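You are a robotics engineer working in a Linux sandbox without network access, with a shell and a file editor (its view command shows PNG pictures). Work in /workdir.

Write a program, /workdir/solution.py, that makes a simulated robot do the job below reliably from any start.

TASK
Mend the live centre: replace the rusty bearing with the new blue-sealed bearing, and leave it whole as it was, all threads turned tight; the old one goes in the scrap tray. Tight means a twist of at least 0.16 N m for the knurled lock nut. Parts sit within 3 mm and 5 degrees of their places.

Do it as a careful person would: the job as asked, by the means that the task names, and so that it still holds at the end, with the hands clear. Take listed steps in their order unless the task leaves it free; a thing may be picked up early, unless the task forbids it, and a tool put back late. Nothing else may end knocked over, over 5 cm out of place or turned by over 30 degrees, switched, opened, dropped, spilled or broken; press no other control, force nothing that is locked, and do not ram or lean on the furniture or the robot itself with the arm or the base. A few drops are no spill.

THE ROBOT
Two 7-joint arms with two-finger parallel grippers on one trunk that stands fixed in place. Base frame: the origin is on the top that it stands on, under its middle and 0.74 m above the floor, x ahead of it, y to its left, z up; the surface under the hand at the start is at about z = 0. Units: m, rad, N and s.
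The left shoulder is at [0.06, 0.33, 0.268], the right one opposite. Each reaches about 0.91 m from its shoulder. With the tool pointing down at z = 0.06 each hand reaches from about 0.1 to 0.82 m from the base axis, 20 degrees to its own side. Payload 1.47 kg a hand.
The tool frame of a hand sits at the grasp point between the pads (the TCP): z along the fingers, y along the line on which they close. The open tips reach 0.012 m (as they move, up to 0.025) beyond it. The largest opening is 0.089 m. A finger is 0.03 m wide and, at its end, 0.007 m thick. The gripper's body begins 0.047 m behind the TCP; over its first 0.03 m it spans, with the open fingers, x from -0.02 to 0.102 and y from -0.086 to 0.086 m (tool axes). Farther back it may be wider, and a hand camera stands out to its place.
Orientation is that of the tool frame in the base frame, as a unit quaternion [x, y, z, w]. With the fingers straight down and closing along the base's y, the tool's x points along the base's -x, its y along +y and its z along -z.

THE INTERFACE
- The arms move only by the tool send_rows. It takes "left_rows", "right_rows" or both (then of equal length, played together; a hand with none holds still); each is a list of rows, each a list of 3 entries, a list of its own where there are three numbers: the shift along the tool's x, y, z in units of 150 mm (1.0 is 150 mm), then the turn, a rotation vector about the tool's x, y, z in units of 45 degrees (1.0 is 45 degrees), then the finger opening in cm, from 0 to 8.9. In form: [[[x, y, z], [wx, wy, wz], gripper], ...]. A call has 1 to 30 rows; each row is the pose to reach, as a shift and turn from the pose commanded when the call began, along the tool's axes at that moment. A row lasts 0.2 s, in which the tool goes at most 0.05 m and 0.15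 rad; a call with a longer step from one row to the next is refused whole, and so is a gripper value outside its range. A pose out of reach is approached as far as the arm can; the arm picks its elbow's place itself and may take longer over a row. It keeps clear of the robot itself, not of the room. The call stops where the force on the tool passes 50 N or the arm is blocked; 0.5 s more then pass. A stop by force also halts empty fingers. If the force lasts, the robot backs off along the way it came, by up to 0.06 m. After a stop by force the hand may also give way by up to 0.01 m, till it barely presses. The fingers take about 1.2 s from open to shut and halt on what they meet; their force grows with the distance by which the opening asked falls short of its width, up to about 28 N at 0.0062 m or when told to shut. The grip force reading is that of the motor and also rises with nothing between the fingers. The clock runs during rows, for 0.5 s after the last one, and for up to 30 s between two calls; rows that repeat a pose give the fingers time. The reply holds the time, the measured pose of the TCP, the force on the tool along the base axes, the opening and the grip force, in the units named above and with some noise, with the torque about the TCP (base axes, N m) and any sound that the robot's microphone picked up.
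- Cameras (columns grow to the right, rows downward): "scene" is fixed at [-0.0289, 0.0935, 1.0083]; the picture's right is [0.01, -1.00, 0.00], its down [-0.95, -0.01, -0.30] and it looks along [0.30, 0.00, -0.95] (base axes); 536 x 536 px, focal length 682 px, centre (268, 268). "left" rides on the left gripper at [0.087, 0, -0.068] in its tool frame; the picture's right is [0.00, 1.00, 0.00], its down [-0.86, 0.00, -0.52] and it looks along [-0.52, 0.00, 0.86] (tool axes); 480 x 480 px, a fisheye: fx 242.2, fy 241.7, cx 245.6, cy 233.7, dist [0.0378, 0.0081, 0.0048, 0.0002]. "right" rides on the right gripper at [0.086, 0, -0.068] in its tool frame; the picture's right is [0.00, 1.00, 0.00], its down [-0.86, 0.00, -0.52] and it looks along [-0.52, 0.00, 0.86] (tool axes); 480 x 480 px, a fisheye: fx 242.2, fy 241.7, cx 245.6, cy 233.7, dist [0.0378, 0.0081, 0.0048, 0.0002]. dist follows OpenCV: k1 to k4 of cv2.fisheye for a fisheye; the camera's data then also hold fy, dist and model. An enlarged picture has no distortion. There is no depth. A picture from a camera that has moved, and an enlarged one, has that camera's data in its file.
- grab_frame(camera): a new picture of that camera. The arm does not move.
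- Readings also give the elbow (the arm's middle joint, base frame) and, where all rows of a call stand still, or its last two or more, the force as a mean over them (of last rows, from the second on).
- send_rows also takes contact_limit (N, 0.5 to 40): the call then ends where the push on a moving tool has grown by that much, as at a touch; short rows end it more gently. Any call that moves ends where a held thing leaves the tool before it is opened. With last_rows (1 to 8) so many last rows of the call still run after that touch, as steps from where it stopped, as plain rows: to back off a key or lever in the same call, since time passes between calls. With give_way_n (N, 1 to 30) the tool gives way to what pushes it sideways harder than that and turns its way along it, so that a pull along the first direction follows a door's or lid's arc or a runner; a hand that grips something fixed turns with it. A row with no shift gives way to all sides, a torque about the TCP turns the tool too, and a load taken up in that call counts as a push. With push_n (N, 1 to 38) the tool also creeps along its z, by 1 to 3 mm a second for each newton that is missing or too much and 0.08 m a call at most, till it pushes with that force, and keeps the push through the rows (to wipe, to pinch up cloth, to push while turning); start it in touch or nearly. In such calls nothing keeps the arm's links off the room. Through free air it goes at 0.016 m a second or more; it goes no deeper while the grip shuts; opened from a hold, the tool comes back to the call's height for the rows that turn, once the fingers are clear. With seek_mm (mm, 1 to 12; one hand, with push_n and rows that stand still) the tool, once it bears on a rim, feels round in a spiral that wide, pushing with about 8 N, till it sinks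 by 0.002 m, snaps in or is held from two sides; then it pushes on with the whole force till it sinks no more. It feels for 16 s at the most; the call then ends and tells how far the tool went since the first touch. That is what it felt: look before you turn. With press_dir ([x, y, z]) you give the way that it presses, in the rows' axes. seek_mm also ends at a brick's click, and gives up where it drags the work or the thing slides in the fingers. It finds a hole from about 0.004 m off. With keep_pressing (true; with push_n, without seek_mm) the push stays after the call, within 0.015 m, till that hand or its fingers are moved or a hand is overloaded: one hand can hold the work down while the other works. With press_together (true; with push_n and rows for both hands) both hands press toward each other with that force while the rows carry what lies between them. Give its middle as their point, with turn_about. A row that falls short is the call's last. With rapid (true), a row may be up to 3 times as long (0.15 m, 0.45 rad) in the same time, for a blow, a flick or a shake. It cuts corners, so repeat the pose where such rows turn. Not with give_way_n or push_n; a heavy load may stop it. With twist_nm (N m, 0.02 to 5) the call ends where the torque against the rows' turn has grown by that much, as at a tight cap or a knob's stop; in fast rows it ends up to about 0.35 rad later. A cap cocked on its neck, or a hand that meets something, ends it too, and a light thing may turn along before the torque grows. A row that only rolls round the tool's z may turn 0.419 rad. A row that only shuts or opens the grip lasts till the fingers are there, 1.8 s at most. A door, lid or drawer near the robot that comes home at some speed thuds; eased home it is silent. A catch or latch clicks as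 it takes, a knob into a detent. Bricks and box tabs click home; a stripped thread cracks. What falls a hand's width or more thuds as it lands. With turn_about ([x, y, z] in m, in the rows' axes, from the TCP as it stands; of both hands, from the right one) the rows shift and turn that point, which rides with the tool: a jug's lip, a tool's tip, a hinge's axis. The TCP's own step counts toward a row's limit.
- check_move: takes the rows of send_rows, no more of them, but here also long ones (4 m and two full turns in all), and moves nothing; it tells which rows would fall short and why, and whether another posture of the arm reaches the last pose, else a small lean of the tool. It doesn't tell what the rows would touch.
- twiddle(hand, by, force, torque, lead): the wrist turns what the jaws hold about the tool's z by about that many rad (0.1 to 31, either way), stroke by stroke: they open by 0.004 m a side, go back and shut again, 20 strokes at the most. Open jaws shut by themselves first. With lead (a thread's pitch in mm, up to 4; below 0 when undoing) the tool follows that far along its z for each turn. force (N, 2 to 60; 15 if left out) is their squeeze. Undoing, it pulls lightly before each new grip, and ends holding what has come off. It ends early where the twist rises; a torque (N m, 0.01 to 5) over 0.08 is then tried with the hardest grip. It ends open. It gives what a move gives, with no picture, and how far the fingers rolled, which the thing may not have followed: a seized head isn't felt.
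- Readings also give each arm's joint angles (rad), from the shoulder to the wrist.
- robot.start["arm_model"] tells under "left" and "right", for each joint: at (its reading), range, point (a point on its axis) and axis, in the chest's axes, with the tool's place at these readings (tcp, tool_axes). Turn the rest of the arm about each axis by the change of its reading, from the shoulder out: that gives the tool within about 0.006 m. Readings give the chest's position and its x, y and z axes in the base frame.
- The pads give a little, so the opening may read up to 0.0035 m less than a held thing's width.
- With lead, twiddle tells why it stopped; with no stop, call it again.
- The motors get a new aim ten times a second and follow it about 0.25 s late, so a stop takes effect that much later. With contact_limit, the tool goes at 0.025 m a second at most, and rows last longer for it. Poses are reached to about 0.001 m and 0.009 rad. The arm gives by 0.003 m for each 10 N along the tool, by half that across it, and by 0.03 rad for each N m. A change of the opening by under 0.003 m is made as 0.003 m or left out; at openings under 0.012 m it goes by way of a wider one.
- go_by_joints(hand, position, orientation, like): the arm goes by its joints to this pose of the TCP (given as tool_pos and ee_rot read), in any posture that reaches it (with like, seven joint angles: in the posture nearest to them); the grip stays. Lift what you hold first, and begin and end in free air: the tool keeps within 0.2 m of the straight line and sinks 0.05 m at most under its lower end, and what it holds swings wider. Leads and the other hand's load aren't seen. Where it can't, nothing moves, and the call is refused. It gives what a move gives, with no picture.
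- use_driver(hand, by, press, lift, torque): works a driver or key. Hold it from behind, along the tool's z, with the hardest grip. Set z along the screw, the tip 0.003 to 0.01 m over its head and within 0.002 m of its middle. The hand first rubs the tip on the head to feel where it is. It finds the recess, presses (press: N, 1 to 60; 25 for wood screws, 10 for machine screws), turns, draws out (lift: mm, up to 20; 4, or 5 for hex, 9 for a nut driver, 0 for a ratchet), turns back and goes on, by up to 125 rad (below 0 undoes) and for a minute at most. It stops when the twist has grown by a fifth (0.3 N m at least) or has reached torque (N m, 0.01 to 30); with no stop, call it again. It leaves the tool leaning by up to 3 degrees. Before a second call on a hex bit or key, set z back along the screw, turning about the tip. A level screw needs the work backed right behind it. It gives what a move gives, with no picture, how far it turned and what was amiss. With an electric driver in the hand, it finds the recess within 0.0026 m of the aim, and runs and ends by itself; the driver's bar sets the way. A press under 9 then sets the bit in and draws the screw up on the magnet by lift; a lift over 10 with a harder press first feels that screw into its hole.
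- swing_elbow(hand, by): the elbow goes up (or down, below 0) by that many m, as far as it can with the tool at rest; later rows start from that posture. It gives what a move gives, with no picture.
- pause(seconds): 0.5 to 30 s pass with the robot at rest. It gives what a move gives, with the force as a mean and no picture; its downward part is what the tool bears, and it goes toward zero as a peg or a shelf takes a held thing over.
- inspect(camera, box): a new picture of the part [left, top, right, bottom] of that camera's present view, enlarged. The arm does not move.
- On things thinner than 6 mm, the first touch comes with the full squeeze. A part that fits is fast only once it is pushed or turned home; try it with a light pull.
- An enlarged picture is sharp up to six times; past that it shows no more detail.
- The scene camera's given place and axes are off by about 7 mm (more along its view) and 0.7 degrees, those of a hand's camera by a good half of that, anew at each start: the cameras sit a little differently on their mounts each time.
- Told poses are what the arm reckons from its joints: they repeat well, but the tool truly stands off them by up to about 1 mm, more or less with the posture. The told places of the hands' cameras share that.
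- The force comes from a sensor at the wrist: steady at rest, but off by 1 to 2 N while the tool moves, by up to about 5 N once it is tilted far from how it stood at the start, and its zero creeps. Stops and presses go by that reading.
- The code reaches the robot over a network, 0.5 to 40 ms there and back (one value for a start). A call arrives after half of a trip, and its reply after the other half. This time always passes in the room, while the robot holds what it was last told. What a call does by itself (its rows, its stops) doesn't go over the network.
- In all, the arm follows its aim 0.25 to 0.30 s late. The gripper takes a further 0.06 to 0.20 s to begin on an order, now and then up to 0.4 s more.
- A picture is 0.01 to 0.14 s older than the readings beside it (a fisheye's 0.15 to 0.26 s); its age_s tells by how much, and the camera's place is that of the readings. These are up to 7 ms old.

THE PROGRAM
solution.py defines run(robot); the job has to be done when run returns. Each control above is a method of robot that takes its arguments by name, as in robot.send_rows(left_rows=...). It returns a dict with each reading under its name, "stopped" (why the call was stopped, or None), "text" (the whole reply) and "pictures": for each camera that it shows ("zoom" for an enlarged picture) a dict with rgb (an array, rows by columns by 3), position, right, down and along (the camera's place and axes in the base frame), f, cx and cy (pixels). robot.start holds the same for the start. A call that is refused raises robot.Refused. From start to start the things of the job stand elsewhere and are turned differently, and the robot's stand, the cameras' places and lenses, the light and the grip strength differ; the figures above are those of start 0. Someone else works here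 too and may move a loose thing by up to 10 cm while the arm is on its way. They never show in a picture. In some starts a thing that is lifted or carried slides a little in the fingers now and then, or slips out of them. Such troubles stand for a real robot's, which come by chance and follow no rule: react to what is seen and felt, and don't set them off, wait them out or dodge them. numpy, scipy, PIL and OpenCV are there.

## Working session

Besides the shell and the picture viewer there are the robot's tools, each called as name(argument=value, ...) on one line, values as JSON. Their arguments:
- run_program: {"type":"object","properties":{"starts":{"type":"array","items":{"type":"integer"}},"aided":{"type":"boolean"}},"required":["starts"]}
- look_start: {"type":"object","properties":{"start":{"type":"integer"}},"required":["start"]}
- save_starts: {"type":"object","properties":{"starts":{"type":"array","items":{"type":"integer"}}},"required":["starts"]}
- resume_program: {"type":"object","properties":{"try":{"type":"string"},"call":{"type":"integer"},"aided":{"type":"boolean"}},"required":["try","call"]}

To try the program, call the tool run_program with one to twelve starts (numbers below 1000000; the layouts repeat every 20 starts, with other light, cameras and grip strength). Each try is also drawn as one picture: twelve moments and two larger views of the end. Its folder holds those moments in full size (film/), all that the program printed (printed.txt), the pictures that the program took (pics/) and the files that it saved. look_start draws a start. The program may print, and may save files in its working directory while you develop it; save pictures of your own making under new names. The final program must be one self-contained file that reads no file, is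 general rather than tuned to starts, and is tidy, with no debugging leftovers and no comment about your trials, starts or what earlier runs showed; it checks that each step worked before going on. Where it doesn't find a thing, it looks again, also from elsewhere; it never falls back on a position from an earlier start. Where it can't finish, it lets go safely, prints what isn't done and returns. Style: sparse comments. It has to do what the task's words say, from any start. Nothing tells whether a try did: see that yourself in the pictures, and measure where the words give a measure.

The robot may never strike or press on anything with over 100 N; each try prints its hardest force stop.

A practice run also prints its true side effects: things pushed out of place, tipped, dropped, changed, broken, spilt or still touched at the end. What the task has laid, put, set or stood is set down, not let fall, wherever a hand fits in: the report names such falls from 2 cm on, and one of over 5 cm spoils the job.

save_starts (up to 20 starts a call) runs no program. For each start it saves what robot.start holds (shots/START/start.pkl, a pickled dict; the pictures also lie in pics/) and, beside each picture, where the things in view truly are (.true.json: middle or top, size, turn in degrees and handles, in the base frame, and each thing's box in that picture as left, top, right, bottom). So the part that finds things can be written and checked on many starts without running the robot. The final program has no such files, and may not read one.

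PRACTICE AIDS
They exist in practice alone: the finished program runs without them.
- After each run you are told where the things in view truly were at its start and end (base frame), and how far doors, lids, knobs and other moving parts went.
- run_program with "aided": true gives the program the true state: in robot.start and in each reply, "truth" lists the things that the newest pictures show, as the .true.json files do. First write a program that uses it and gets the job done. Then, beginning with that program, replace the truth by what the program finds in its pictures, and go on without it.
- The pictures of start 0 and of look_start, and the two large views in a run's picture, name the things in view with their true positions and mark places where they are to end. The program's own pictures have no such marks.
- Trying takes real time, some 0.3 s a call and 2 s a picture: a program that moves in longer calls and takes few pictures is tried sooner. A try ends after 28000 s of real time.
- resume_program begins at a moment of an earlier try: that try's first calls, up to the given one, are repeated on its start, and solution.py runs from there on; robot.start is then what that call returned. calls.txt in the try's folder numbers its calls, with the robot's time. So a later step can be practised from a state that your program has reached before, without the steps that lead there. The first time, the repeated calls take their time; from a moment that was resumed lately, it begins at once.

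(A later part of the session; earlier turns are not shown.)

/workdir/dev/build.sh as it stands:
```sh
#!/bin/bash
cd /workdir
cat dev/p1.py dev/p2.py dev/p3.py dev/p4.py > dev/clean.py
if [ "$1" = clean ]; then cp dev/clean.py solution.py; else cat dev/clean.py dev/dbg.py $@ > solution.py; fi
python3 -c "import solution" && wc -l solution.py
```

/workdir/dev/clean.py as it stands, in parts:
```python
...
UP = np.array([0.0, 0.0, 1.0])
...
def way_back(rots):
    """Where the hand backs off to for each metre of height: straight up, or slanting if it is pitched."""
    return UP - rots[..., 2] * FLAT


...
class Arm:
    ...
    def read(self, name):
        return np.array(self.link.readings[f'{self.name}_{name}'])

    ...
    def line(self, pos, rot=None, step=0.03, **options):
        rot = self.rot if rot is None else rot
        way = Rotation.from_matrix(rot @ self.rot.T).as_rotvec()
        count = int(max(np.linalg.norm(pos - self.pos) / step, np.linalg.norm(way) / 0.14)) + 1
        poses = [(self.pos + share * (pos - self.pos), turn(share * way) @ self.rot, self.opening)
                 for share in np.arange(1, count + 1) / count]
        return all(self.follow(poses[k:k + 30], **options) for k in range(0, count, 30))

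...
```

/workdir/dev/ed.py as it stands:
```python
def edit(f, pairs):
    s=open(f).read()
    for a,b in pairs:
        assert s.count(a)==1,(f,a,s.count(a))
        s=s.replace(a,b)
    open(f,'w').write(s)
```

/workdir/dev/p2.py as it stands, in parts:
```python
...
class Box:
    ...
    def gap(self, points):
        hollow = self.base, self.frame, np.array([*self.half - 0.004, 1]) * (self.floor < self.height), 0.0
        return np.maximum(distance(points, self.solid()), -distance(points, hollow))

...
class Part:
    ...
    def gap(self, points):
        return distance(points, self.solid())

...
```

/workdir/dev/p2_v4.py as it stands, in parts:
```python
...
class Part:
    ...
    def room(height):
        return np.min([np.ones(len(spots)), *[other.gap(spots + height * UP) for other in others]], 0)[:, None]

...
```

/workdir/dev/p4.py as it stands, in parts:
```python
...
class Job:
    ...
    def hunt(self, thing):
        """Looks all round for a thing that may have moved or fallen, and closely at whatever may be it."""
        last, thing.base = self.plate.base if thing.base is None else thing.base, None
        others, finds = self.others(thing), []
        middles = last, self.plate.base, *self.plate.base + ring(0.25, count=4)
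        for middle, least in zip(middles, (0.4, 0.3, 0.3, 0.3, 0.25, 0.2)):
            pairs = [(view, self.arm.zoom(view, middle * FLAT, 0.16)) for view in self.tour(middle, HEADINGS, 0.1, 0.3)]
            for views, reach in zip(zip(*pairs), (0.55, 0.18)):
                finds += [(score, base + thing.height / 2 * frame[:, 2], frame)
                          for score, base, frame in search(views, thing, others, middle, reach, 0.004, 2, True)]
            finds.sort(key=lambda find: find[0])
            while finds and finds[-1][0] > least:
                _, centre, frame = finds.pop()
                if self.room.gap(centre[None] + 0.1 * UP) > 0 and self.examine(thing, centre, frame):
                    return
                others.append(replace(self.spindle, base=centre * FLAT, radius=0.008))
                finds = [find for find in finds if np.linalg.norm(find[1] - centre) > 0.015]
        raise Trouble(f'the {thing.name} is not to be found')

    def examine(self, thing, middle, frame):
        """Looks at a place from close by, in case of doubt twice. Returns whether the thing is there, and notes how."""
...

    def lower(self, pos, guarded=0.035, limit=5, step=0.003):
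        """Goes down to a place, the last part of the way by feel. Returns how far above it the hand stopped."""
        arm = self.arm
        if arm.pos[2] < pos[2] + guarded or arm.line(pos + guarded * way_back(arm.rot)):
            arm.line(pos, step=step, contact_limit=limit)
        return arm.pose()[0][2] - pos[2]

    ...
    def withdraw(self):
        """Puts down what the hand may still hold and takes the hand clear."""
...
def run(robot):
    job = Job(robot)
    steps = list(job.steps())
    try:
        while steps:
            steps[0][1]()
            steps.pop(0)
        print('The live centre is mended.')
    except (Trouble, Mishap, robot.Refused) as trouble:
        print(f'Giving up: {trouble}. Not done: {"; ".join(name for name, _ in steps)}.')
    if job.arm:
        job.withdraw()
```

```bash
cd /workdir; for k in 1 2 3 4; do cp dev/p$k.py dev/p${k}_v7.py; done
python3 - <<'E'
exec(open('dev/ed.py').read())
edit('dev/p4.py',[("""            while finds and finds[-1][0] > least:
                _, centre, frame = finds.pop()
                if self.room.gap(centre[None] + 0.1 * UP) > 0 and self.examine(thing, centre, frame):
                    return
""","""            looks = 3
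            while looks and finds and finds[-1][0] > least:
                _, centre, frame = finds.pop()
                if self.room.gap(centre[None] + 0.1 * UP) > 0:
                    if self.examine(thing, centre, frame):
                        return
                    looks -= 1
""")])
E
dev/build.sh
```

```text
1513 solution.py
```

run_program(starts=[301,304,305,307,308,312,314,318,300,302,306,311])

```text
start 301: the program ran to its end; ended at 599 s after 343 calls; force stops 0; side effects: none; picture: runs/044_start301/film.png
truly, at the start (base frame, m): blue-sealed bearing middle [0.122, 0.196, 0.006], turned -32.0 degrees; cone head middle [0.26, 0.16, 0.076], turned -90.0 degrees; centre scrap top [0.26, -0.14, 0.004], turned -90.0 degrees; leaflet middle [0.501, 0.111, 0.133], turned -85.0 degrees; scrap tray middle [0.26, -0.14, 0.014], turned -90.0 degrees
truly, at the end (base frame, m): blue-sealed bearing middle [0.26, 0.16, 0.042], turned 169.0 degrees; cone head middle [0.261, 0.16, 0.076], turned 90.0 degrees; rusty bearing middle [0.263, -0.14, 0.01], turned -45.0 degrees; centre scrap top [0.26, -0.14, 0.004], turned -90.0 degrees; leaflet middle [0.501, 0.111, 0.133], turned -85.0 degrees; scrap tray middle [0.26, -0.14, 0.014], turned -90.0 degrees
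The lock nut has taken 0.37 N m.
The live centre is mended.

start 304: the program ran to its end; ended at 720 s after 445 calls; force stops 0; side effects: none; picture: runs/044_start304/film.png
truly, at the start (base frame, m): blue-sealed bearing middle [0.187, 0.207, 0.006], turned 82.0 degrees; cone head middle [0.26, 0.16, 0.076], turned -90.0 degrees; centre scrap top [0.26, -0.14, 0.004], turned -90.0 degrees; leaflet middle [0.547, 0.143, 0.133], turned -83.0 degrees; scrap tray middle [0.26, -0.14, 0.014], turned -90.0 degrees
truly, at the end (base frame, m): blue-sealed bearing middle [0.26, 0.16, 0.042], turned 59.0 degrees; cone head middle [0.26, 0.159, 0.076], turned 0.0 degrees; rusty bearing middle [0.261, -0.139, 0.01], turned -112.0 degrees; centre scrap top [0.26, -0.14, 0.004], turned -90.0 degrees; leaflet middle [0.547, 0.143, 0.133], turned -83.0 degrees; scrap tray middle [0.26, -0.14, 0.014], turned -90.0 degrees
Trying again: the fingers have not closed on the blue bearing as they should.
Trying again: the lock nut has slipped out.
The lock nut has taken 0.33 N m.
The live centre is mended.

start 305: the program ran to its end; ended at 868 s after 587 calls; force stops 0; side effects: none; picture: runs/044_start305/film.png
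truly, at the start (base frame, m): blue-sealed bearing middle [0.102, 0.205, 0.006], turned 125.0 degrees; cone head middle [0.21, 0.01, 0.076], turned -90.0 degrees; centre scrap top [0.21, -0.29, 0.004], turned -90.0 degrees; leaflet middle [0.508, 0.06, 0.133], turned -85.0 degrees; scrap tray middle [0.21, -0.29, 0.014], turned -90.0 degrees; blue valve middle [0.22, -0.46, 0.038], turned -90.0 degrees; red valve middle [0.22, -0.52, 0.038], turned -90.0 degrees; valve block middle [0.22, -0.52, 0.008], turned -90.0 degrees
truly, at the end (base frame, m): blue-sealed bearing middle [0.21, 0.01, 0.042], turned 125.0 degrees; cone head middle [0.21, 0.01, 0.076], turned -90.0 degrees; rusty bearing middle [0.21, -0.29, 0.01], turned -79.0 degrees; centre scrap top [0.21, -0.29, 0.004], turned -90.0 degrees; leaflet middle [0.508, 0.06, 0.133], turned -85.0 degrees; scrap tray middle [0.21, -0.29, 0.014], turned -90.0 degrees
Trying again: the rusty bearing has slipped out.
Trying again: the fingers have not closed on the rusty bearing as they should.
Trying again: the rusty bearing has slipped out.
Trying again: the lock nut has slipped out.
The lock nut has taken 0.43 N m.
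The live centre is mended.

start 307: the program ran to its end; ended at 570 s after 332 calls; force stops 0; side effects: none; picture: runs/044_start307/film.png
truly, at the start (base frame, m): blue-sealed bearing middle [0.038, 0.796, 0.006], turned -71.0 degrees; cone head middle [0.21, 0.51, 0.076], turned -90.0 degrees; centre scrap top [0.21, 0.21, 0.004], turned -90.0 degrees; blue valve middle [0.22, 0.04, 0.038], turned -90.0 degrees; red valve middle [0.22, -0.02, 0.038], turned -90.0 degrees; yellow valve middle [0.22, -0.08, 0.038], turned -90.0 degrees; valve block middle [0.22, -0.02, 0.008], turned -90.0 degrees; leaflet middle [0.489, -0.18, 0.133], turned -90.0 degrees; scrap tray middle [0.21, 0.21, 0.014], turned -90.0 degrees
truly, at the end (base frame, m): blue-sealed bearing middle [0.21, 0.51, 0.042], turned -92.0 degrees; brass spacer middle [0.21, 0.509, 0.057], turned -45.0 degrees; red-sealed bearing middle [0.21, 0.51, 0.072], turned 180.0 degrees; cone head middle [0.209, 0.509, 0.076], turned -113.0 degrees; knurled lock nut middle [0.21, 0.51, 0.084], turned 51.0 degrees; rusty bearing middle [0.213, 0.207, 0.01], turned -69.0 degrees; centre scrap top [0.21, 0.209, 0.004], turned -90.0 degrees; leaflet middle [0.443, 0.559, 0.133], turned -98.0 degrees; scrap tray middle [0.21, 0.209, 0.014], turned -90.0 degrees; leaflet middle [0.489, -0.18, 0.133], turned -90.0 degrees
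The lock nut has taken 0.43 N m.
The live centre is mended.

start 308: the program ran to its end; ended at 585 s after 339 calls; force stops 0; side effects: none; picture: runs/044_start308/film.png
truly, at the start (base frame, m): blue-sealed bearing middle [0.163, 0.048, 0.006], turned -150.0 degrees; cone head middle [0.21, -0.09, 0.076], turned -90.0 degrees; centre scrap top [0.21, -0.39, 0.004], turned -90.0 degrees; leaflet middle [0.475, -0.079, 0.133], turned -106.0 degrees; blue valve middle [0.22, -0.56, 0.038], turned -90.0 degrees; scrap tray middle [0.21, -0.39, 0.014], turned -90.0 degrees; red valve middle [0.22, -0.62, 0.038], turned -90.0 degrees
truly, at the end (base frame, m): blue-sealed bearing middle [0.21, -0.09, 0.042], turned -173.0 degrees; cone head middle [0.21, -0.09, 0.076], turned -135.0 degrees; rusty bearing middle [0.21, -0.39, 0.01], turned -113.0 degrees; centre scrap top [0.21, -0.39, 0.004], turned -90.0 degrees; leaflet middle [0.475, -0.079, 0.133], turned -106.0 degrees; scrap tray middle [0.21, -0.39, 0.014], turned -90.0 degrees
The lock nut has taken 0.33 N m.
The live centre is mended.

start 312: the program ran to its end; ended at 639 s after 370 calls; force stops 0; side effects: none; picture: runs/044_start312/film.png
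truly, at the start (base frame, m): blue-sealed bearing middle [0.186, 0.07, 0.006], turned 159.0 degrees; cone head middle [0.21, -0.09, 0.076], turned -90.0 degrees; centre scrap top [0.21, -0.39, 0.004], turned -90.0 degrees; leaflet middle [0.474, -0.064, 0.133], turned -106.0 degrees; blue valve middle [0.22, -0.56, 0.038], turned -90.0 degrees; red valve middle [0.22, -0.62, 0.038], turned -90.0 degrees; scrap tray middle [0.21, -0.39, 0.014], turned -90.0 degrees; valve block middle [0.22, -0.62, 0.008], turned -90.0 degrees; yellow valve middle [0.22, -0.68, 0.038], turned -90.0 degrees; leaflet middle [0.489, -0.78, 0.133], turned -90.0 degrees
truly, at the end (base frame, m): blue-sealed bearing middle [0.21, -0.09, 0.042], turned 136.0 degrees; cone head middle [0.21, -0.089, 0.076], turned -134.0 degrees; rusty bearing middle [0.213, -0.391, 0.01], turned 89.0 degrees; centre scrap top [0.21, -0.39, 0.004], turned -90.0 degrees; leaflet middle [0.474, -0.064, 0.133], turned -106.0 degrees; scrap tray middle [0.21, -0.39, 0.014], turned -90.0 degrees
The lock nut has taken 0.41 N m.
Trying again: the fingers have not closed on the cone head as they should.
The live centre is mended.

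start 314: the program ran to its end; ended at 854 s after 512 calls; force stops 1, the hardest at 50 N; side effects: none; picture: runs/044_start314/film.png
truly, at the start (base frame, m): blue-sealed bearing middle [0.044, 0.141, 0.006], turned 24.0 degrees; cone head middle [0.141, -0.057, 0.076], turned -45.0 degrees; centre scrap top [0.354, -0.269, 0.004], turned -45.0 degrees; blue valve middle [0.481, -0.382, 0.038], turned -45.0 degrees; scrap tray middle [0.354, -0.269, 0.014], turned -45.0 degrees; leaflet middle [0.355, 0.022, 0.133], turned -35.0 degrees; red valve middle [0.523, -0.424, 0.038], turned -45.0 degrees; valve block middle [0.523, -0.424, 0.008], turned -45.0 degrees; yellow valve middle [0.566, -0.466, 0.038], turned -45.0 degrees
truly, at the end (base frame, m): cone head middle [0.142, -0.057, 0.076], turned 46.0 degrees; rusty bearing middle [0.353, -0.269, 0.01], turned 180.0 degrees; centre scrap top [0.354, -0.269, 0.004], turned -45.0 degrees; leaflet middle [0.355, 0.022, 0.133], turned -35.0 degrees; scrap tray middle [0.354, -0.269, 0.014], turned -45.0 degrees
Trying again: the cone head has slipped out.
Trying again: the fingers have not closed on the spacer as they should.
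The lock nut has taken 0.36 N m.
The live centre is mended.

start 318: the program ran to its end; ended at 588 s after 350 calls; force stops 0; side effects: none; picture: runs/044_start318/film.png
truly, at the start (base frame, m): blue-sealed bearing middle [0.23, 0.402, 0.006], turned 118.0 degrees; cone head middle [0.26, 0.16, 0.076], turned -90.0 degrees; centre scrap top [0.26, -0.14, 0.004], turned -90.0 degrees; leaflet middle [0.516, 0.045, 0.133], turned -89.0 degrees; scrap tray middle [0.26, -0.14, 0.014], turned -90.0 degrees
truly, at the end (base frame, m): blue-sealed bearing middle [0.26, 0.16, 0.042], turned 74.0 degrees; brass spacer middle [0.26, 0.16, 0.057], turned -90.0 degrees; red-sealed bearing middle [0.26, 0.16, 0.072], turned -113.0 degrees; cone head middle [0.26, 0.159, 0.076], turned -158.0 degrees; knurled lock nut middle [0.26, 0.16, 0.084], turned 4.0 degrees; rusty bearing middle [0.259, -0.14, 0.01], turned -135.0 degrees; centre scrap top [0.26, -0.14, 0.004], turned -90.0 degrees; leaflet middle [0.516, 0.045, 0.133], turned -89.0 degrees; scrap tray middle [0.26, -0.14, 0.014], turned -90.0 degrees
The lock nut has taken 0.40 N m.
The live centre is mended.

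start 300: the program ran to its end; ended at 649 s after 399 calls; force stops 0; side effects: none; picture: runs/044_start300/film.png
truly, at the start (base frame, m): blue-sealed bearing middle [0.338, 0.219, 0.006], turned 20.0 degrees; cone head middle [0.26, 0.16, 0.076], turned -90.0 degrees; centre scrap top [0.26, -0.14, 0.004], turned -90.0 degrees; leaflet middle [0.524, 0.22, 0.133], turned -93.0 degrees; scrap tray middle [0.26, -0.14, 0.014], turned -90.0 degrees
truly, at the end (base frame, m): blue-sealed bearing middle [0.26, 0.16, 0.042], turned -41.0 degrees; brass spacer middle [0.26, 0.16, 0.057], turned -90.0 degrees; red-sealed bearing middle [0.26, 0.16, 0.072], turned -113.0 degrees; cone head middle [0.261, 0.16, 0.076], turned -114.0 degrees; knurled lock nut middle [0.26, 0.16, 0.084], turned -16.0 degrees; rusty bearing middle [0.259, -0.141, 0.01], turned -44.0 degrees; centre scrap top [0.26, -0.14, 0.004], turned -90.0 degrees; leaflet middle [0.524, 0.22, 0.133], turned -93.0 degrees; scrap tray middle [0.26, -0.14, 0.014], turned -90.0 degrees; leaflet middle [0.539, -0.53, 0.133], turned -90.0 degrees
Trying again: the fingers have not closed on the blue bearing as they should.
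The lock nut has taken 0.35 N m.
The live centre is mended.

start 302: the program ran to its end; ended at 607 s after 339 calls; force stops 0; side effects: none; picture: runs/044_start302/film.png
truly, at the start (base frame, m): blue-sealed bearing middle [0.15, 0.621, 0.006], turned 136.0 degrees; cone head middle [0.21, 0.51, 0.076], turned -90.0 degrees; centre scrap top [0.21, 0.21, 0.004], turned -90.0 degrees; blue valve middle [0.22, 0.04, 0.038], turned -90.0 degrees; red valve middle [0.22, -0.02, 0.038], turned -90.0 degrees; leaflet middle [0.489, -0.18, 0.133], turned -90.0 degrees; yellow valve middle [0.22, -0.08, 0.038], turned -90.0 degrees; valve block middle [0.22, -0.02, 0.008], turned -90.0 degrees; scrap tray middle [0.21, 0.21, 0.014], turned -90.0 degrees; leaflet middle [0.414, 0.388, 0.133], turned -100.0 degrees
truly, at the end (base frame, m): blue-sealed bearing middle [0.21, 0.51, 0.042], turned 113.0 degrees; brass spacer middle [0.21, 0.51, 0.057], turned -162.0 degrees; red-sealed bearing middle [0.21, 0.51, 0.072], turned -113.0 degrees; cone head middle [0.209, 0.511, 0.076], turned -158.0 degrees; knurled lock nut middle [0.21, 0.51, 0.084], turned 31.0 degrees; rusty bearing middle [0.211, 0.21, 0.01], turned -92.0 degrees; centre scrap top [0.21, 0.21, 0.004], turned -90.0 degrees; leaflet middle [0.414, 0.388, 0.133], turned -100.0 degrees; scrap tray middle [0.21, 0.21, 0.014], turned -90.0 degrees; leaflet middle [0.489, -0.18, 0.133], turned -90.0 degrees
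The lock nut has taken 0.43 N m.
The live centre is mended.

start 306: the program ran to its end; ended at 559 s after 324 calls; force stops 0; side effects: none; picture: runs/044_start306/film.png
truly, at the start (base frame, m): blue-sealed bearing middle [0.3, 0.215, 0.006], turned 130.0 degrees; cone head middle [0.21, 0.01, 0.076], turned -90.0 degrees; centre scrap top [0.21, -0.29, 0.004], turned -90.0 degrees; leaflet middle [0.532, 0.034, 0.133], turned -97.0 degrees; scrap tray middle [0.21, -0.29, 0.014], turned -90.0 degrees; blue valve middle [0.22, -0.46, 0.038], turned -90.0 degrees; red valve middle [0.22, -0.52, 0.038], turned -90.0 degrees; valve block middle [0.22, -0.52, 0.008], turned -90.0 degrees
truly, at the end (base frame, m): blue-sealed bearing middle [0.21, 0.01, 0.042], turned 40.0 degrees; brass spacer middle [0.21, 0.01, 0.057], turned -68.0 degrees; red-sealed bearing middle [0.21, 0.01, 0.072], turned -107.0 degrees; cone head middle [0.21, 0.009, 0.076], turned -68.0 degrees; knurled lock nut middle [0.21, 0.01, 0.084], turned -23.0 degrees; rusty bearing middle [0.208, -0.29, 0.01], turned 179.0 degrees; centre scrap top [0.21, -0.286, 0.004], turned -90.0 degrees; leaflet middle [0.532, 0.034, 0.133], turned -97.0 degrees; scrap tray middle [0.21, -0.286, 0.014], turned -90.0 degrees
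The lock nut has taken 0.40 N m.
The live centre is mended.

start 311: the program ran to its end; ended at 568 s after 333 calls; force stops 0; side effects: none; picture: runs/044_start311/film.png
truly, at the start (base frame, m): blue-sealed bearing middle [0.302, 0.372, 0.006], turned 137.0 degrees; cone head middle [0.26, 0.16, 0.076], turned -90.0 degrees; centre scrap top [0.26, -0.14, 0.004], turned -90.0 degrees; leaflet middle [0.513, 0.044, 0.133], turned -80.0 degrees; scrap tray middle [0.26, -0.14, 0.014], turned -90.0 degrees
truly, at the end (base frame, m): blue-sealed bearing middle [0.26, 0.16, 0.042], turned 92.0 degrees; brass spacer middle [0.26, 0.16, 0.057], turned -90.0 degrees; red-sealed bearing middle [0.26, 0.16, 0.072], turned -68.0 degrees; cone head middle [0.26, 0.159, 0.076], turned -91.0 degrees; knurled lock nut middle [0.26, 0.16, 0.084], turned -136.0 degrees; rusty bearing middle [0.26, -0.14, 0.01], turned -112.0 degrees; centre scrap top [0.26, -0.14, 0.004], turned -90.0 degrees; leaflet middle [0.513, 0.044, 0.133], turned -80.0 degrees; scrap tray middle [0.26, -0.14, 0.014], turned -90.0 degrees
The lock nut has taken 0.47 N m.
The live centre is mended.
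```

```bash
cd /workdir; for d in runs/044_*; do echo $d $(grep "felt" $d/log.txt | grep True | awk '{print $2, $(NF-4)}' | tr '\n' ';'); done; n=$(grep -n "passed its limit" runs/044_start314/log.txt | cut -d: -f1 | head -1); sed -n "$((n-25)),$((n+12))p" runs/044_start314/log.txt | cut -c1-230; ls runs/044_start314/*.pkl
```

```text
runs/044_start300 blue 0.1;spacer 0.3;red 0.2;lock 0.6;cone -0.2;
runs/044_start301 blue -0.1;spacer -0.2;red -0.1;lock 0.3;cone -0.2;
runs/044_start302 blue 0.2;spacer 0.2;red -0.0;lock 0.6;cone 0.1;
runs/044_start304 blue 0.4;spacer 0.2;red 0.2;lock 0.7;cone -0.2;
runs/044_start305 blue -0.1;spacer -0.1;red -0.1;lock 0.2;cone -0.8;
runs/044_start306 blue -0.4;spacer -0.6;red -0.5;lock -0.2;cone -0.7;
runs/044_start307 blue 0.3;spacer 0.3;red 0.3;lock 0.6;cone -0.2;
runs/044_start308 blue 0.1;spacer 0.2;red 0.2;lock 0.3;cone -0.7;
runs/044_start311 blue -0.1;spacer 0.0;red -0.3;lock 0.2;cone -0.4;
runs/044_start312 blue -0.0;spacer 0.1;red -0.1;lock 0.3;cone -0.7;
runs/044_start314 blue 0.1;spacer 0.1;red 0.3;lock 0.5;cone 2.0;
runs/044_start318 blue 0.3;spacer 0.0;red 0.1;lock 0.2;cone -0.6;
runs/044_start314/search_269.pkl
runs/044_start314/search_285.pkl
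runs/044_start314/search_293.pkl
runs/044_start314/search_324.pkl
runs/044_start314/search_56.pkl
runs/044_start314/search_73.pkl
runs/044_start314/state_147.pkl
runs/044_start314/state_155.pkl
runs/044_start314/state_163.pkl
runs/044_start314/state_171.pkl
runs/044_start314/state_18.pkl
runs/044_start314/state_180.pkl
runs/044_start314/state_188.pkl
runs/044_start314/state_197.pkl
runs/044_start314/state_211.pkl
runs/044_start314/state_224.pkl
runs/044_start314/state_238.pkl
runs/044_start314/state_26.pkl
runs/044_start314/state_324.pkl
runs/044_start314/state_337.pkl
runs/044_start314/state_370.pkl
runs/044_start314/state_383.pkl
runs/044_start314/state_396.pkl
runs/044_start314/state_411.pkl
runs/044_start314/state_478.pkl
runs/044_start314/state_493.pkl
runs/044_start314/state_73.pkl
runs/044_start314/state_86.pkl
runs/044_start314/state_92.pklsed: invalid option -- '2'
Usage: sed [OPTION]... {script-only-if-no-other-script} [input-file]...

  -n, --quiet, --silent
                 suppress automatic printing of pattern space
      --debug
                 annotate program execution
  -e script, --expression=script
                 add the script to the commands to be executed
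  -f script-file, --file=script-file
                 add the contents of script-file to the commands to be executed
  --follow-symlinks
                 follow symlinks when processing in place
  -i[SUFFIX], --in-place[=SUFFIX]
                 edit files in place (makes backup if SUFFIX supplied)
  -l N, --line-length=N
                 specify the desired line-wrap length for the 'l' command
  --posix
                 disable all GNU extensions.
  -E, -r, --regexp-extended
                 use extended regular expressions in the script
                 (for portability use POSIX -E).
  -s, --separate
                 consider files as separate rather than as a single,
                 continuous long stream.
      --sandbox
                 operate in sandbox mode (disable e/r/w commands).
  -u, --unbuffered
                 load minimal amounts of data from the input files and flush
                 the output buffers more often
  -z, --null-data
                 separate lines by NUL characters
      --help     display this help and exit
      --version  output version information and exit

If no -e, --expression, -f, or --file option is given, then the first
non-option argument is taken as the sed script to interpret.  All
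remaining arguments are names of input files; if no input files are
specified, then the standard input is read.

GNU sed home page: <https://www.gnu.org/software/sed/>.
General help using GNU software: <https://www.gnu.org/gethelp/>.
```

View /workdir/runs/044_start314/film.png

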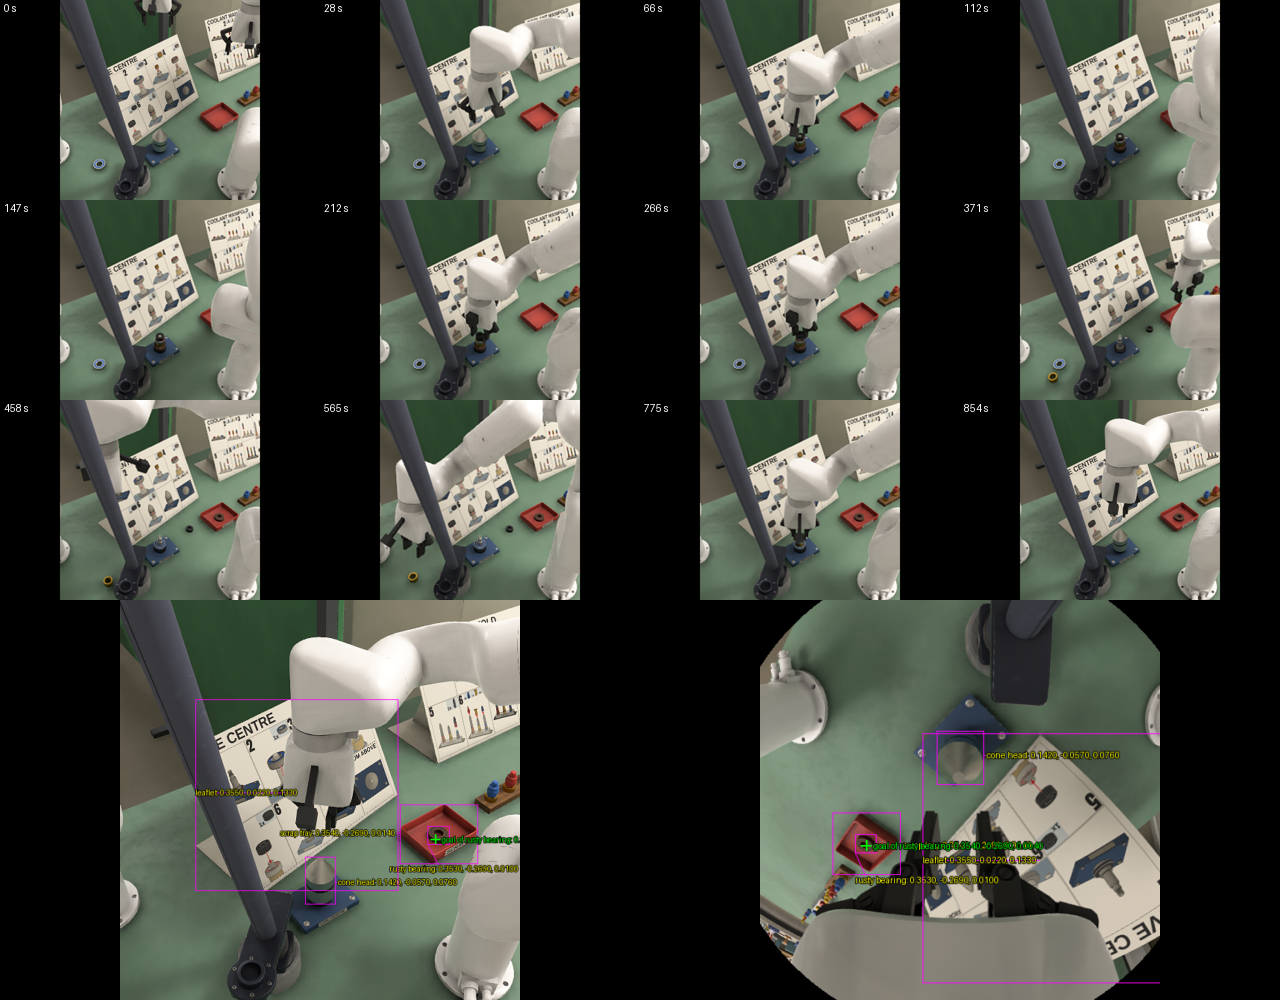

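```bash
cd /workdir; f=runs/044_start314/log.txt; grep -n "stopped" $f | grep -v -E "force on the tool changed|torque grew" | cut -c1-250; grep -n -E "^>>|SQUEEZE|Trying|REFUSED" $f | cut -c1-200
```

```text
36:      #31 49.0 send3 p=[0.3096, -0.4543, 0.0826] yaw=23 tilt=0.2 F=[-2.1, 1.9, 7.8] Tz=-0.010 w=0.0444  stopped in row 3 (right hand): the force on the tool passed 
89:      #90 146.7 send12 p=[0.2832, -0.3979, 0.0499] yaw=135 tilt=0.3 F=[0.4, 0.1, -6.0] Tz=-0.010 w=0.0519 {'contact_limit': 4} stopped in row 11 (right hand): the force on the tool change
157:      #153 281.4 send12 p=[0.2692, -0.154, 0.0272] yaw=-45 tilt=0.2 F=[0.1, -0.2, 0.5] Tz=-0.010 w=0.0299 {'contact_limit': 4} stopped in row 11 (right hand): the force on the tool change
176:      #169 311.1 send12 p=[0.3855, -0.3733, 0.0255] yaw=135 tilt=0.3 F=[-0.6, -0.2, 1.0] Tz=0.000 w=0.0348 {'contact_limit': 4} stopped in row 11 (right hand): the force on the tool change
196:      #186 338.9 send12 p=[-0.0104, 0.1426, 0.0286] yaw=-158 tilt=0.1 F=[0.1, 0.2, 0.4] Tz=0.000 w=0.0299 {'contact_limit': 4} stopped in row 12 (right hand): the force on the tool change
221:      #207 367.5 send12 p=[0.3535, -0.2693, 0.0296] yaw=45 tilt=0.1 F=[0.0, 0.0, -0.1] Tz=0.000 w=0.0420 {'contact_limit': 4} stopped in row 11 (right hand): the force on the tool change
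252:      #230 407.9 send10 p=[0.1419, -0.0558, 0.0615] yaw=-90 tilt=0.2 F=[0.1, -0.2, 0.2] Tz=0.010 w=0.0420 {'contact_limit': 8} stopped in row 10 (right hand): the force on the tool change
259:      #237 420.0 send28 p=[0.1417, -0.0562, 0.0731] yaw=-90 tilt=0.1 F=[0.4, -0.4, 1.1] Tz=0.010 w=0.0241 {'contact_limit': 5} stopped in row 28 (right hand): the force on the tool change
380:      #341 560.2 send12 p=[0.0016, 0.1378, 0.0314] yaw=158 tilt=11.5 F=[-0.1, -0.3, 0.7] Tz=0.010 w=0.0299 {'contact_limit': 4} stopped in row 12 (right hand): the force on the tool change
412:      #369 603.7 send24 p=[0.1421, -0.056, 0.0911] yaw=180 tilt=0.0 F=[0.6, 0.0, 0.9] Tz=0.000 w=0.0241 {'contact_limit': 5} stopped in row 24 (right hand): the force on the tool change
436:      #388 633.6 send25 p=[0.142, -0.0559, 0.0921] yaw=180 tilt=0.2 F=[0.1, 0.5, 1.0] Tz=0.000 w=0.0348 {'contact_limit': 8} stopped in row 25 (right hand): the force on the tool change
443:      #395 643.2 send18 p=[0.1419, -0.056, 0.1023] yaw=180 tilt=0.2 F=[0.4, -0.2, 1.3] Tz=0.000 w=0.0235 {'contact_limit': 5} stopped in row 18 (right hand): the force on the tool change
471:      #416 678.1 send17 p=[0.1418, -0.0561, 0.1151] yaw=-157 tilt=0.2 F=[0.4, -0.1, 0.8] Tz=0.010 w=0.0293 {'contact_limit': 4} stopped in row 15 (right hand): the force on the tool change
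533:      #477 786.2 send14 p=[0.1421, -0.0558, 0.1155] yaw=-180 tilt=0.0 F=[0.2, -0.6, 1.2] Tz=0.010 w=0.0241 {'contact_limit': 5} stopped in row 14 (right hand): the force on the tool change
562:      #499 831.9 send12 p=[0.142, -0.0566, 0.0859] yaw=180 tilt=0.2 F=[0.3, 0.3, -5.9] Tz=0.010 w=0.0519 {'contact_limit': 8} stopped in row 11 (right hand): the force on the tool change
563:      #500 838.4 send5 p=[0.1428, -0.0571, 0.086] yaw=-180 tilt=0.5 F=[-1.0, 1.3, -4.8] Tz=0.030 w=0.0519 {'push_n': 10, 'seek_mm': 3} stopped in row 5 (right hand): it sank and bears again, or i
570:      #507 851.2 send29 p=[0.1425, -0.0557, 0.1357] yaw=180 tilt=0.1 F=[0.2, -1.3, 0.2] Tz=0.010 w=0.0235 {'contact_limit': 5} stopped in row 29 (right hand): the force on the tool change
7:   SQUEEZE 14.9 cost 19.0 [0.1283 0.0826 0.34  ] [ 0.305 -0.065  0.34 ] None
21:>> put_by cone head t=24 #18
22:>> pull_off cone head t=24 #18
31:>> park cone head t=41 #26
37:Trying again: the cone head has slipped out.
38:>> recover cone head t=49 #31
49:>> hunt cone head t=67 #40
67:>> put_by cone head t=116 #73
68:>> pick_up cone head t=116 #73
81:>> centre cone head t=135 #83
85:>> park cone head t=141 #86
92:>> put_by lock nut t=150 #92
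93:>> unscrew  t=150 #92
151:>> park lock nut t=271 #147
160:>> put_by red bearing t=285 #155
161:>> pull_off red bearing t=285 #155
170:>> park red bearing t=302 #163
179:>> put_by spacer t=315 #171
180:>> pull_off spacer t=315 #171
190:>> park spacer t=330 #180
199:>> scrap rusty bearing t=342 #188
200:>> pull_off rusty bearing t=342 #188
228:>> fit_on blue bearing t=371 #211
229:>> pick_up blue bearing t=371 #211
231:   SQUEEZE 18.6 cost 29.8 [ 0.3536 -0.2689  0.1373] [0.0437 0.1404 0.1373] None
246:   SQUEEZE 6.3 cost 12.9 [0.0443 0.141  0.1373] [ 0.1418 -0.0562  0.1373] blue bearing
262:>> fit_on spacer t=422 #238
263:>> pick_up spacer t=422 #238
265:   SQUEEZE 4.1 cost 9.8 [ 0.1418 -0.0562  0.1495] [-0.0104  0.1421  0.141 ] None
279:Trying again: the fingers have not closed on the spacer as they should.
280:>> recover spacer t=436 #250
284:   SQUEEZE 4.6 cost 9.2 [-0.0106  0.1435  0.1555] [ 0.1418 -0.0562  0.1555] None
292:>> hunt spacer t=453 #259
296:   SQUEEZE 17.8 cost 19.8 [0.0394 0.0569 0.3   ] [-0.1106  0.1435  0.3   ] None
303:   SQUEEZE 27.7 cost 31.1 [-0.0534  0.1546  0.22  ] [0.0241 0.0204 0.22  ] None
304:   SQUEEZE 47.2 cost 53.7 [-0.0534  0.1546  0.22  ] [0.1199 0.0055 0.33  ] None
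305:   SQUEEZE 25.5 cost 30.0 [-0.0534  0.1546  0.22  ] [-0.0184 -0.07    0.33  ] None
307:   SQUEEZE 44.2 cost 47.9 [-0.0534  0.1546  0.22  ] [ 0.1918 -0.1428  0.3   ] None
326:   SQUEEZE 13.2 cost 19.8 [-0.0637  0.1481  0.22  ] [0.0138 0.0139 0.22  ] None
329:      REFUSED go_by_joints it found no way there; nothing moved
336:      REFUSED go_by_joints it found no way there; nothing moved
343:      REFUSED go_by_joints it found no way there; nothing moved
346:>> back_out  t=520 #314
348:   SQUEEZE 21.7 cost 24.6 [-0.0812  0.1327  0.2556] [ 0.1096 -0.001   0.33  ] None
351:   SQUEEZE 4.9 cost 5.4 [ 0.1096 -0.001   0.33  ] [-0.0287 -0.0765  0.33  ] None
357:>> fit_on spacer t=537 #324
358:>> pick_up spacer t=537 #324
360:   SQUEEZE 7.8 cost 9.3 [-0.0287 -0.0765  0.33  ] [0.0167 0.1014 0.1435] None
375:>> put_by spacer t=553 #337
376:>> park spacer t=553 #337
383:>> pick_up spacer t=564 #343
396:>> centre spacer t=575 #353
415:>> fit_on red bearing t=605 #370
416:>> pick_up red bearing t=605 #370
446:>> fit_on lock nut t=645 #396
447:>> pick_up lock nut t=645 #396
462:>> centre lock nut t=662 #408
466:>> screw_on  t=668 #411
536:>> fit_on cone head t=787 #478
537:>> pick_up cone head t=787 #478
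539:   SQUEEZE 4.0 cost 6.2 [ 0.1418 -0.0562  0.1505] [ 0.2836 -0.3981  0.162 ] None
553:>> centre cone head t=810 #490
```

```bash
cd /workdir; f=runs/044_start314/log.txt; sed -n 21,68p $f | cut -c1-250; sed -n 553,575p $f | cut -c1-250
```

```text
>> put_by cone head t=24 #18
>> pull_off cone head t=24 #18
      #19 27.1 send1 p=[0.1455, -0.0672, 0.1698] yaw=-144 tilt=0.3 F=[0.0, -0.1, -0.1] Tz=0.000 w=0.0679  
      #20 28.0 go_b p=[0.1452, -0.0678, 0.2003] yaw=-144 tilt=0.1 F=[-0.3, 0.1, -0.2] Tz=-0.010 w=0.0679  
      #21 29.1 go_b p=[0.1421, -0.0557, 0.1999] yaw=-158 tilt=0.3 F=[-0.2, -0.1, -0.4] Tz=0.000 w=0.0679  
      #22 29.9 go_b p=[0.1421, -0.0564, 0.1616] yaw=-158 tilt=0.3 F=[-0.4, -0.6, -0.4] Tz=-0.010 w=0.0679  
   hover right [ 0.142  -0.0563  0.162 ] strain 5.30 q [ 1.274 -0.569  0.003  2.756  0.005  0.96  -2.26 ]
      #24 35.9 send27 p=[0.1422, -0.0566, 0.082] yaw=-158 tilt=0.3 F=[-0.2, -0.2, 0.3] Tz=0.000 w=0.0679 {'contact_limit': 5} 
      #25 37.5 send2 p=[0.1422, -0.0565, 0.0821] yaw=-158 tilt=0.3 F=[-0.2, -0.2, 0.5] Tz=0.000 w=0.0519  
      #26 41.4 send17 p=[0.1421, -0.0564, 0.1624] yaw=-158 tilt=0.2 F=[-0.4, 0.2, -6.2] Tz=-0.010 w=0.0519  
>> park cone head t=41 #26
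      #27 43.5 go_b p=[0.142, -0.0563, 0.2502] yaw=-158 tilt=0.3 F=[-0.2, -0.1, -5.8] Tz=-0.010 w=0.0519  
      #28 46.2 go_b p=[0.3063, -0.4535, 0.2498] yaw=23 tilt=0.3 F=[-0.4, 0.0, -6.0] Tz=0.000 w=0.0519  
      #29 47.3 go_b p=[0.3063, -0.4538, 0.162] yaw=23 tilt=0.3 F=[-0.5, 0.2, -6.0] Tz=0.000 w=0.0519  
   hover right [ 0.3066 -0.4535  0.162 ] strain 0.00 q [-0.459 -0.623 -0.007  2.789 -0.005  0.97  -0.859]
      #31 49.0 send3 p=[0.3096, -0.4543, 0.0826] yaw=23 tilt=0.2 F=[-2.1, 1.9, 7.8] Tz=-0.010 w=0.0444  stopped in row 3 (right hand): the force on the tool passed 
Trying again: the cone head has slipped out.
>> recover cone head t=49 #31
      #32 50.6 send1 p=[0.3098, -0.4545, 0.0826] yaw=22 tilt=0.4 F=[-0.4, 0.1, 0.0] Tz=0.000 w=0.0676  
      #33 53.0 send9 p=[0.3079, -0.4537, 0.2131] yaw=22 tilt=0.4 F=[0.1, 0.0, -0.1] Tz=-0.010 w=0.0676  
      #34 54.3 send1 p=[0.3079, -0.4537, 0.2126] yaw=22 tilt=0.4 F=[-0.5, 0.2, -0.3] Tz=0.000 w=0.0235  
      #35 55.5 go_b p=[0.309, -0.4546, 0.3293] yaw=22 tilt=0.3 F=[-0.2, 0.1, 0.1] Tz=0.010 w=0.0235  
      #36 58.2 go_b p=[0.1412, -0.0558, 0.3298] yaw=-180 tilt=0.2 F=[-0.6, -0.1, -0.2] Tz=0.010 w=0.0235  
      #37 59.3 go_b p=[0.1416, -0.0561, 0.2141] yaw=180 tilt=0.2 F=[-0.7, -0.2, 0.0] Tz=0.000 w=0.0235  
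   hover right [ 0.142  -0.0563  0.2142] strain 2.02 q [ 1.272 -0.642  0.005  2.646  0.007  1.14  -1.869]
      #39 65.7 send29 p=[0.142, -0.0567, 0.1276] yaw=-180 tilt=0.2 F=[-0.5, -0.4, -0.2] Tz=0.000 w=0.0235 {'contact_limit': 5} 
      #40 67.4 send6 p=[0.1418, -0.0567, 0.2142] yaw=-180 tilt=0.2 F=[-0.2, -0.2, -0.7] Tz=0.000 w=0.0235  
   felt cone head False -6.1 mm over its seat
>> hunt cone head t=67 #40
      #41 68.3 go_b p=[0.1416, -0.0565, 0.25] yaw=-180 tilt=0.3 F=[-0.6, 0.0, -0.1] Tz=0.000 w=0.0235  
      #42 70.6 go_b p=[0.2591, -0.3675, 0.2998] yaw=120 tilt=0.2 F=[-0.4, -0.2, -0.6] Tz=-0.010 w=0.0235  
      #45 73.0 go_b p=[0.3597, -0.3672, 0.2998] yaw=60 tilt=0.3 F=[-0.7, -0.2, -0.2] Tz=0.000 w=0.0235  
      #48 75.1 go_b p=[0.4093, -0.4541, 0.2998] yaw=0 tilt=0.2 F=[-0.4, 0.0, 0.0] Tz=0.000 w=0.0235  
      #51 77.2 go_b p=[0.3589, -0.5406, 0.2996] yaw=-60 tilt=0.4 F=[-0.3, -0.2, -0.4] Tz=0.000 w=0.0235  
      #54 80.5 go_b p=[0.2094, -0.4541, 0.2999] yaw=-180 tilt=0.3 F=[-0.5, -0.2, 0.0] Tz=0.000 w=0.0235  
   search cone head 5 views 0.55 20.6s [('0.95', ([ 0.3076, -0.4563,  0.0445]), ([0., 0., 1.])), ('0.73', ([ 0.4916, -0.1083,  0.026 ]), ([-0.83,  0.56,  0.  ])), ('0.61', ([ 0.4316, -0.1243,  0.026 ]), ([0.71, 0.71, 0.  ])), ('0.52', ([ 0.3796, -0.1
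   search cone head 5 views 0.18 1.8s [('0.91', ([ 0.3096, -0.4543,  0.0445]), ([0., 0., 1.]))]
      #57 104.5 go_b p=[0.2638, -0.4561, 0.2202] yaw=-180 tilt=0.1 F=[-0.2, 0.3, -0.3] Tz=0.000 w=0.0235  
      #60 105.7 go_b p=[0.2637, -0.4562, 0.2498] yaw=-180 tilt=0.3 F=[-0.2, 0.1, -0.1] Tz=-0.010 w=0.0235  
      #61 108.8 go_b p=[0.3294, -0.4933, 0.2496] yaw=-60 tilt=0.3 F=[-0.5, -0.4, -0.4] Tz=0.000 w=0.0235  
      #62 109.6 go_b p=[0.3294, -0.494, 0.2195] yaw=-60 tilt=0.3 F=[-0.3, 0.1, 0.0] Tz=0.010 w=0.0235  
      #65 111.8 go_b p=[0.3513, -0.4561, 0.2199] yaw=0 tilt=0.2 F=[-0.2, -0.2, -0.2] Tz=0.000 w=0.0235  
      #68 114.1 go_b p=[0.3295, -0.4185, 0.2197] yaw=60 tilt=0.1 F=[0.1, -0.2, -0.3] Tz=0.000 w=0.0235  
      #71 116.4 go_b p=[0.2861, -0.4185, 0.2201] yaw=120 tilt=0.1 F=[0.3, -0.4, -0.6] Tz=0.000 w=0.0235  
   search cone head 5 views 0.05153882032022075 1.8s [('0.94', ([ 0.3086, -0.4553,  0.0445]), ([0., 0., 1.]))]
   examine cone head True [ 0.3076 -0.4563  0.0445]  [0. 0. 1.]
>> put_by cone head t=116 #73
>> pick_up cone head t=116 #73
>> centre cone head t=810 #490
      #491 812.5 send5 p=[0.2843, -0.3978, 0.0502] yaw=-90 tilt=0.2 F=[0.8, 0.2, 0.3] Tz=0.020 w=0.0635  
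      #492 814.0 send2 p=[0.2841, -0.3978, 0.0501] yaw=-90 tilt=0.3 F=[1.2, 1.1, 0.8] Tz=-0.010 w=0.0519  
      #493 816.2 send8 p=[0.2839, -0.3984, 0.1626] yaw=-90 tilt=0.3 F=[0.5, 0.3, -6.2] Tz=0.020 w=0.0519  
      #494 817.3 go_b p=[0.2838, -0.3985, 0.2495] yaw=-90 tilt=0.2 F=[0.4, -0.2, -5.8] Tz=0.020 w=0.0519  
      #495 821.6 go_b p=[0.1419, -0.0565, 0.2493] yaw=180 tilt=0.2 F=[0.5, 0.4, -5.3] Tz=0.010 w=0.0519  
      #496 822.6 go_b p=[0.1418, -0.056, 0.1618] yaw=180 tilt=0.2 F=[-0.1, 0.6, -6.0] Tz=0.010 w=0.0519  
   hover right [ 0.142  -0.0562  0.162 ] strain 3.23 q [ 1.283 -0.572 -0.002  2.758 -0.003  0.958 -1.854]
      #498 829.2 send30 p=[0.1418, -0.0568, 0.1023] yaw=180 tilt=0.2 F=[0.1, 0.4, -5.8] Tz=0.010 w=0.0519 {'contact_limit': 8} 
      #499 831.9 send12 p=[0.142, -0.0566, 0.0859] yaw=180 tilt=0.2 F=[0.3, 0.3, -5.9] Tz=0.010 w=0.0519 {'contact_limit': 8} stopped in row 11 (right hand): the force on the tool change
      #500 838.4 send5 p=[0.1428, -0.0571, 0.086] yaw=-180 tilt=0.5 F=[-1.0, 1.3, -4.8] Tz=0.030 w=0.0519 {'push_n': 10, 'seek_mm': 3} stopped in row 5 (right hand): it sank and bears again, or i
      #501 839.7 send2 p=[0.1431, -0.0566, 0.0861] yaw=-180 tilt=0.5 F=[0.5, 0.2, 0.0] Tz=0.010 w=0.0655  
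      #502 841.5 send6 p=[0.1444, -0.0568, 0.1747] yaw=-180 tilt=0.5 F=[0.3, 0.5, 0.1] Tz=0.010 w=0.0655  
      #503 842.6 send3 p=[0.144, -0.0563, 0.2145] yaw=-180 tilt=0.5 F=[0.4, 0.3, 0.0] Tz=0.020 w=0.0655  
      #504 844.2 send1 p=[0.1441, -0.0563, 0.2144] yaw=-180 tilt=0.5 F=[0.3, 0.2, 0.1] Tz=0.020 w=0.0235  
      #505 845.0 send1 p=[0.1421, -0.0555, 0.2142] yaw=180 tilt=0.1 F=[0.2, 0.3, 0.1] Tz=0.010 w=0.0235  
   hover right [ 0.1418 -0.0562  0.2142] strain 1.78 q [ 1.272 -0.642  0.007  2.644  0.003  1.138 -1.859]
      #507 851.2 send29 p=[0.1425, -0.0557, 0.1357] yaw=180 tilt=0.1 F=[0.2, -1.3, 0.2] Tz=0.010 w=0.0235 {'contact_limit': 5} stopped in row 29 (right hand): the force on the tool change
      #508 853.0 send6 p=[0.1422, -0.0556, 0.2142] yaw=180 tilt=0.1 F=[0.3, -0.1, -0.2] Tz=0.010 w=0.0235  
   felt cone head True 2.0 mm over its seat
The live centre is mended.
      #509 853.7 send1 p=[0.1421, -0.056, 0.2204] yaw=180 tilt=0.1 F=[0.7, 0.1, -0.1] Tz=0.020 w=0.0235  
```

```bash
cd /workdir; python3 - <<'E'
exec(open('dev/ed.py').read())
edit('dev/p4.py',[('''    def lower(self, pos, guarded=0.035, limit=5, step=0.003):
        """Goes down to a place, the last part of the way by feel. Returns how far above it the hand stopped."""
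        arm = self.arm
        if arm.pos[2] < pos[2] + guarded or arm.line(pos + guarded * way_back(arm.rot)):
''','''    def lower(self, pos, gently=0.035, limit=5, step=0.003):
        """Goes down to a place by feel, the last part of the way gently. Returns how far above it the hand stopped."""
        arm = self.arm
        if arm.pos[2] < pos[2] + gently or arm.line(pos + gently * way_back(arm.rot), step=0.005, contact_limit=10):
'''),
('''    if job.arm:
        job.withdraw()''','''    if job.arm:
        with suppress(Trouble, Mishap, robot.Refused):
            job.withdraw()''')])
E
dev/build.sh
```

```text
1514 solution.py
```

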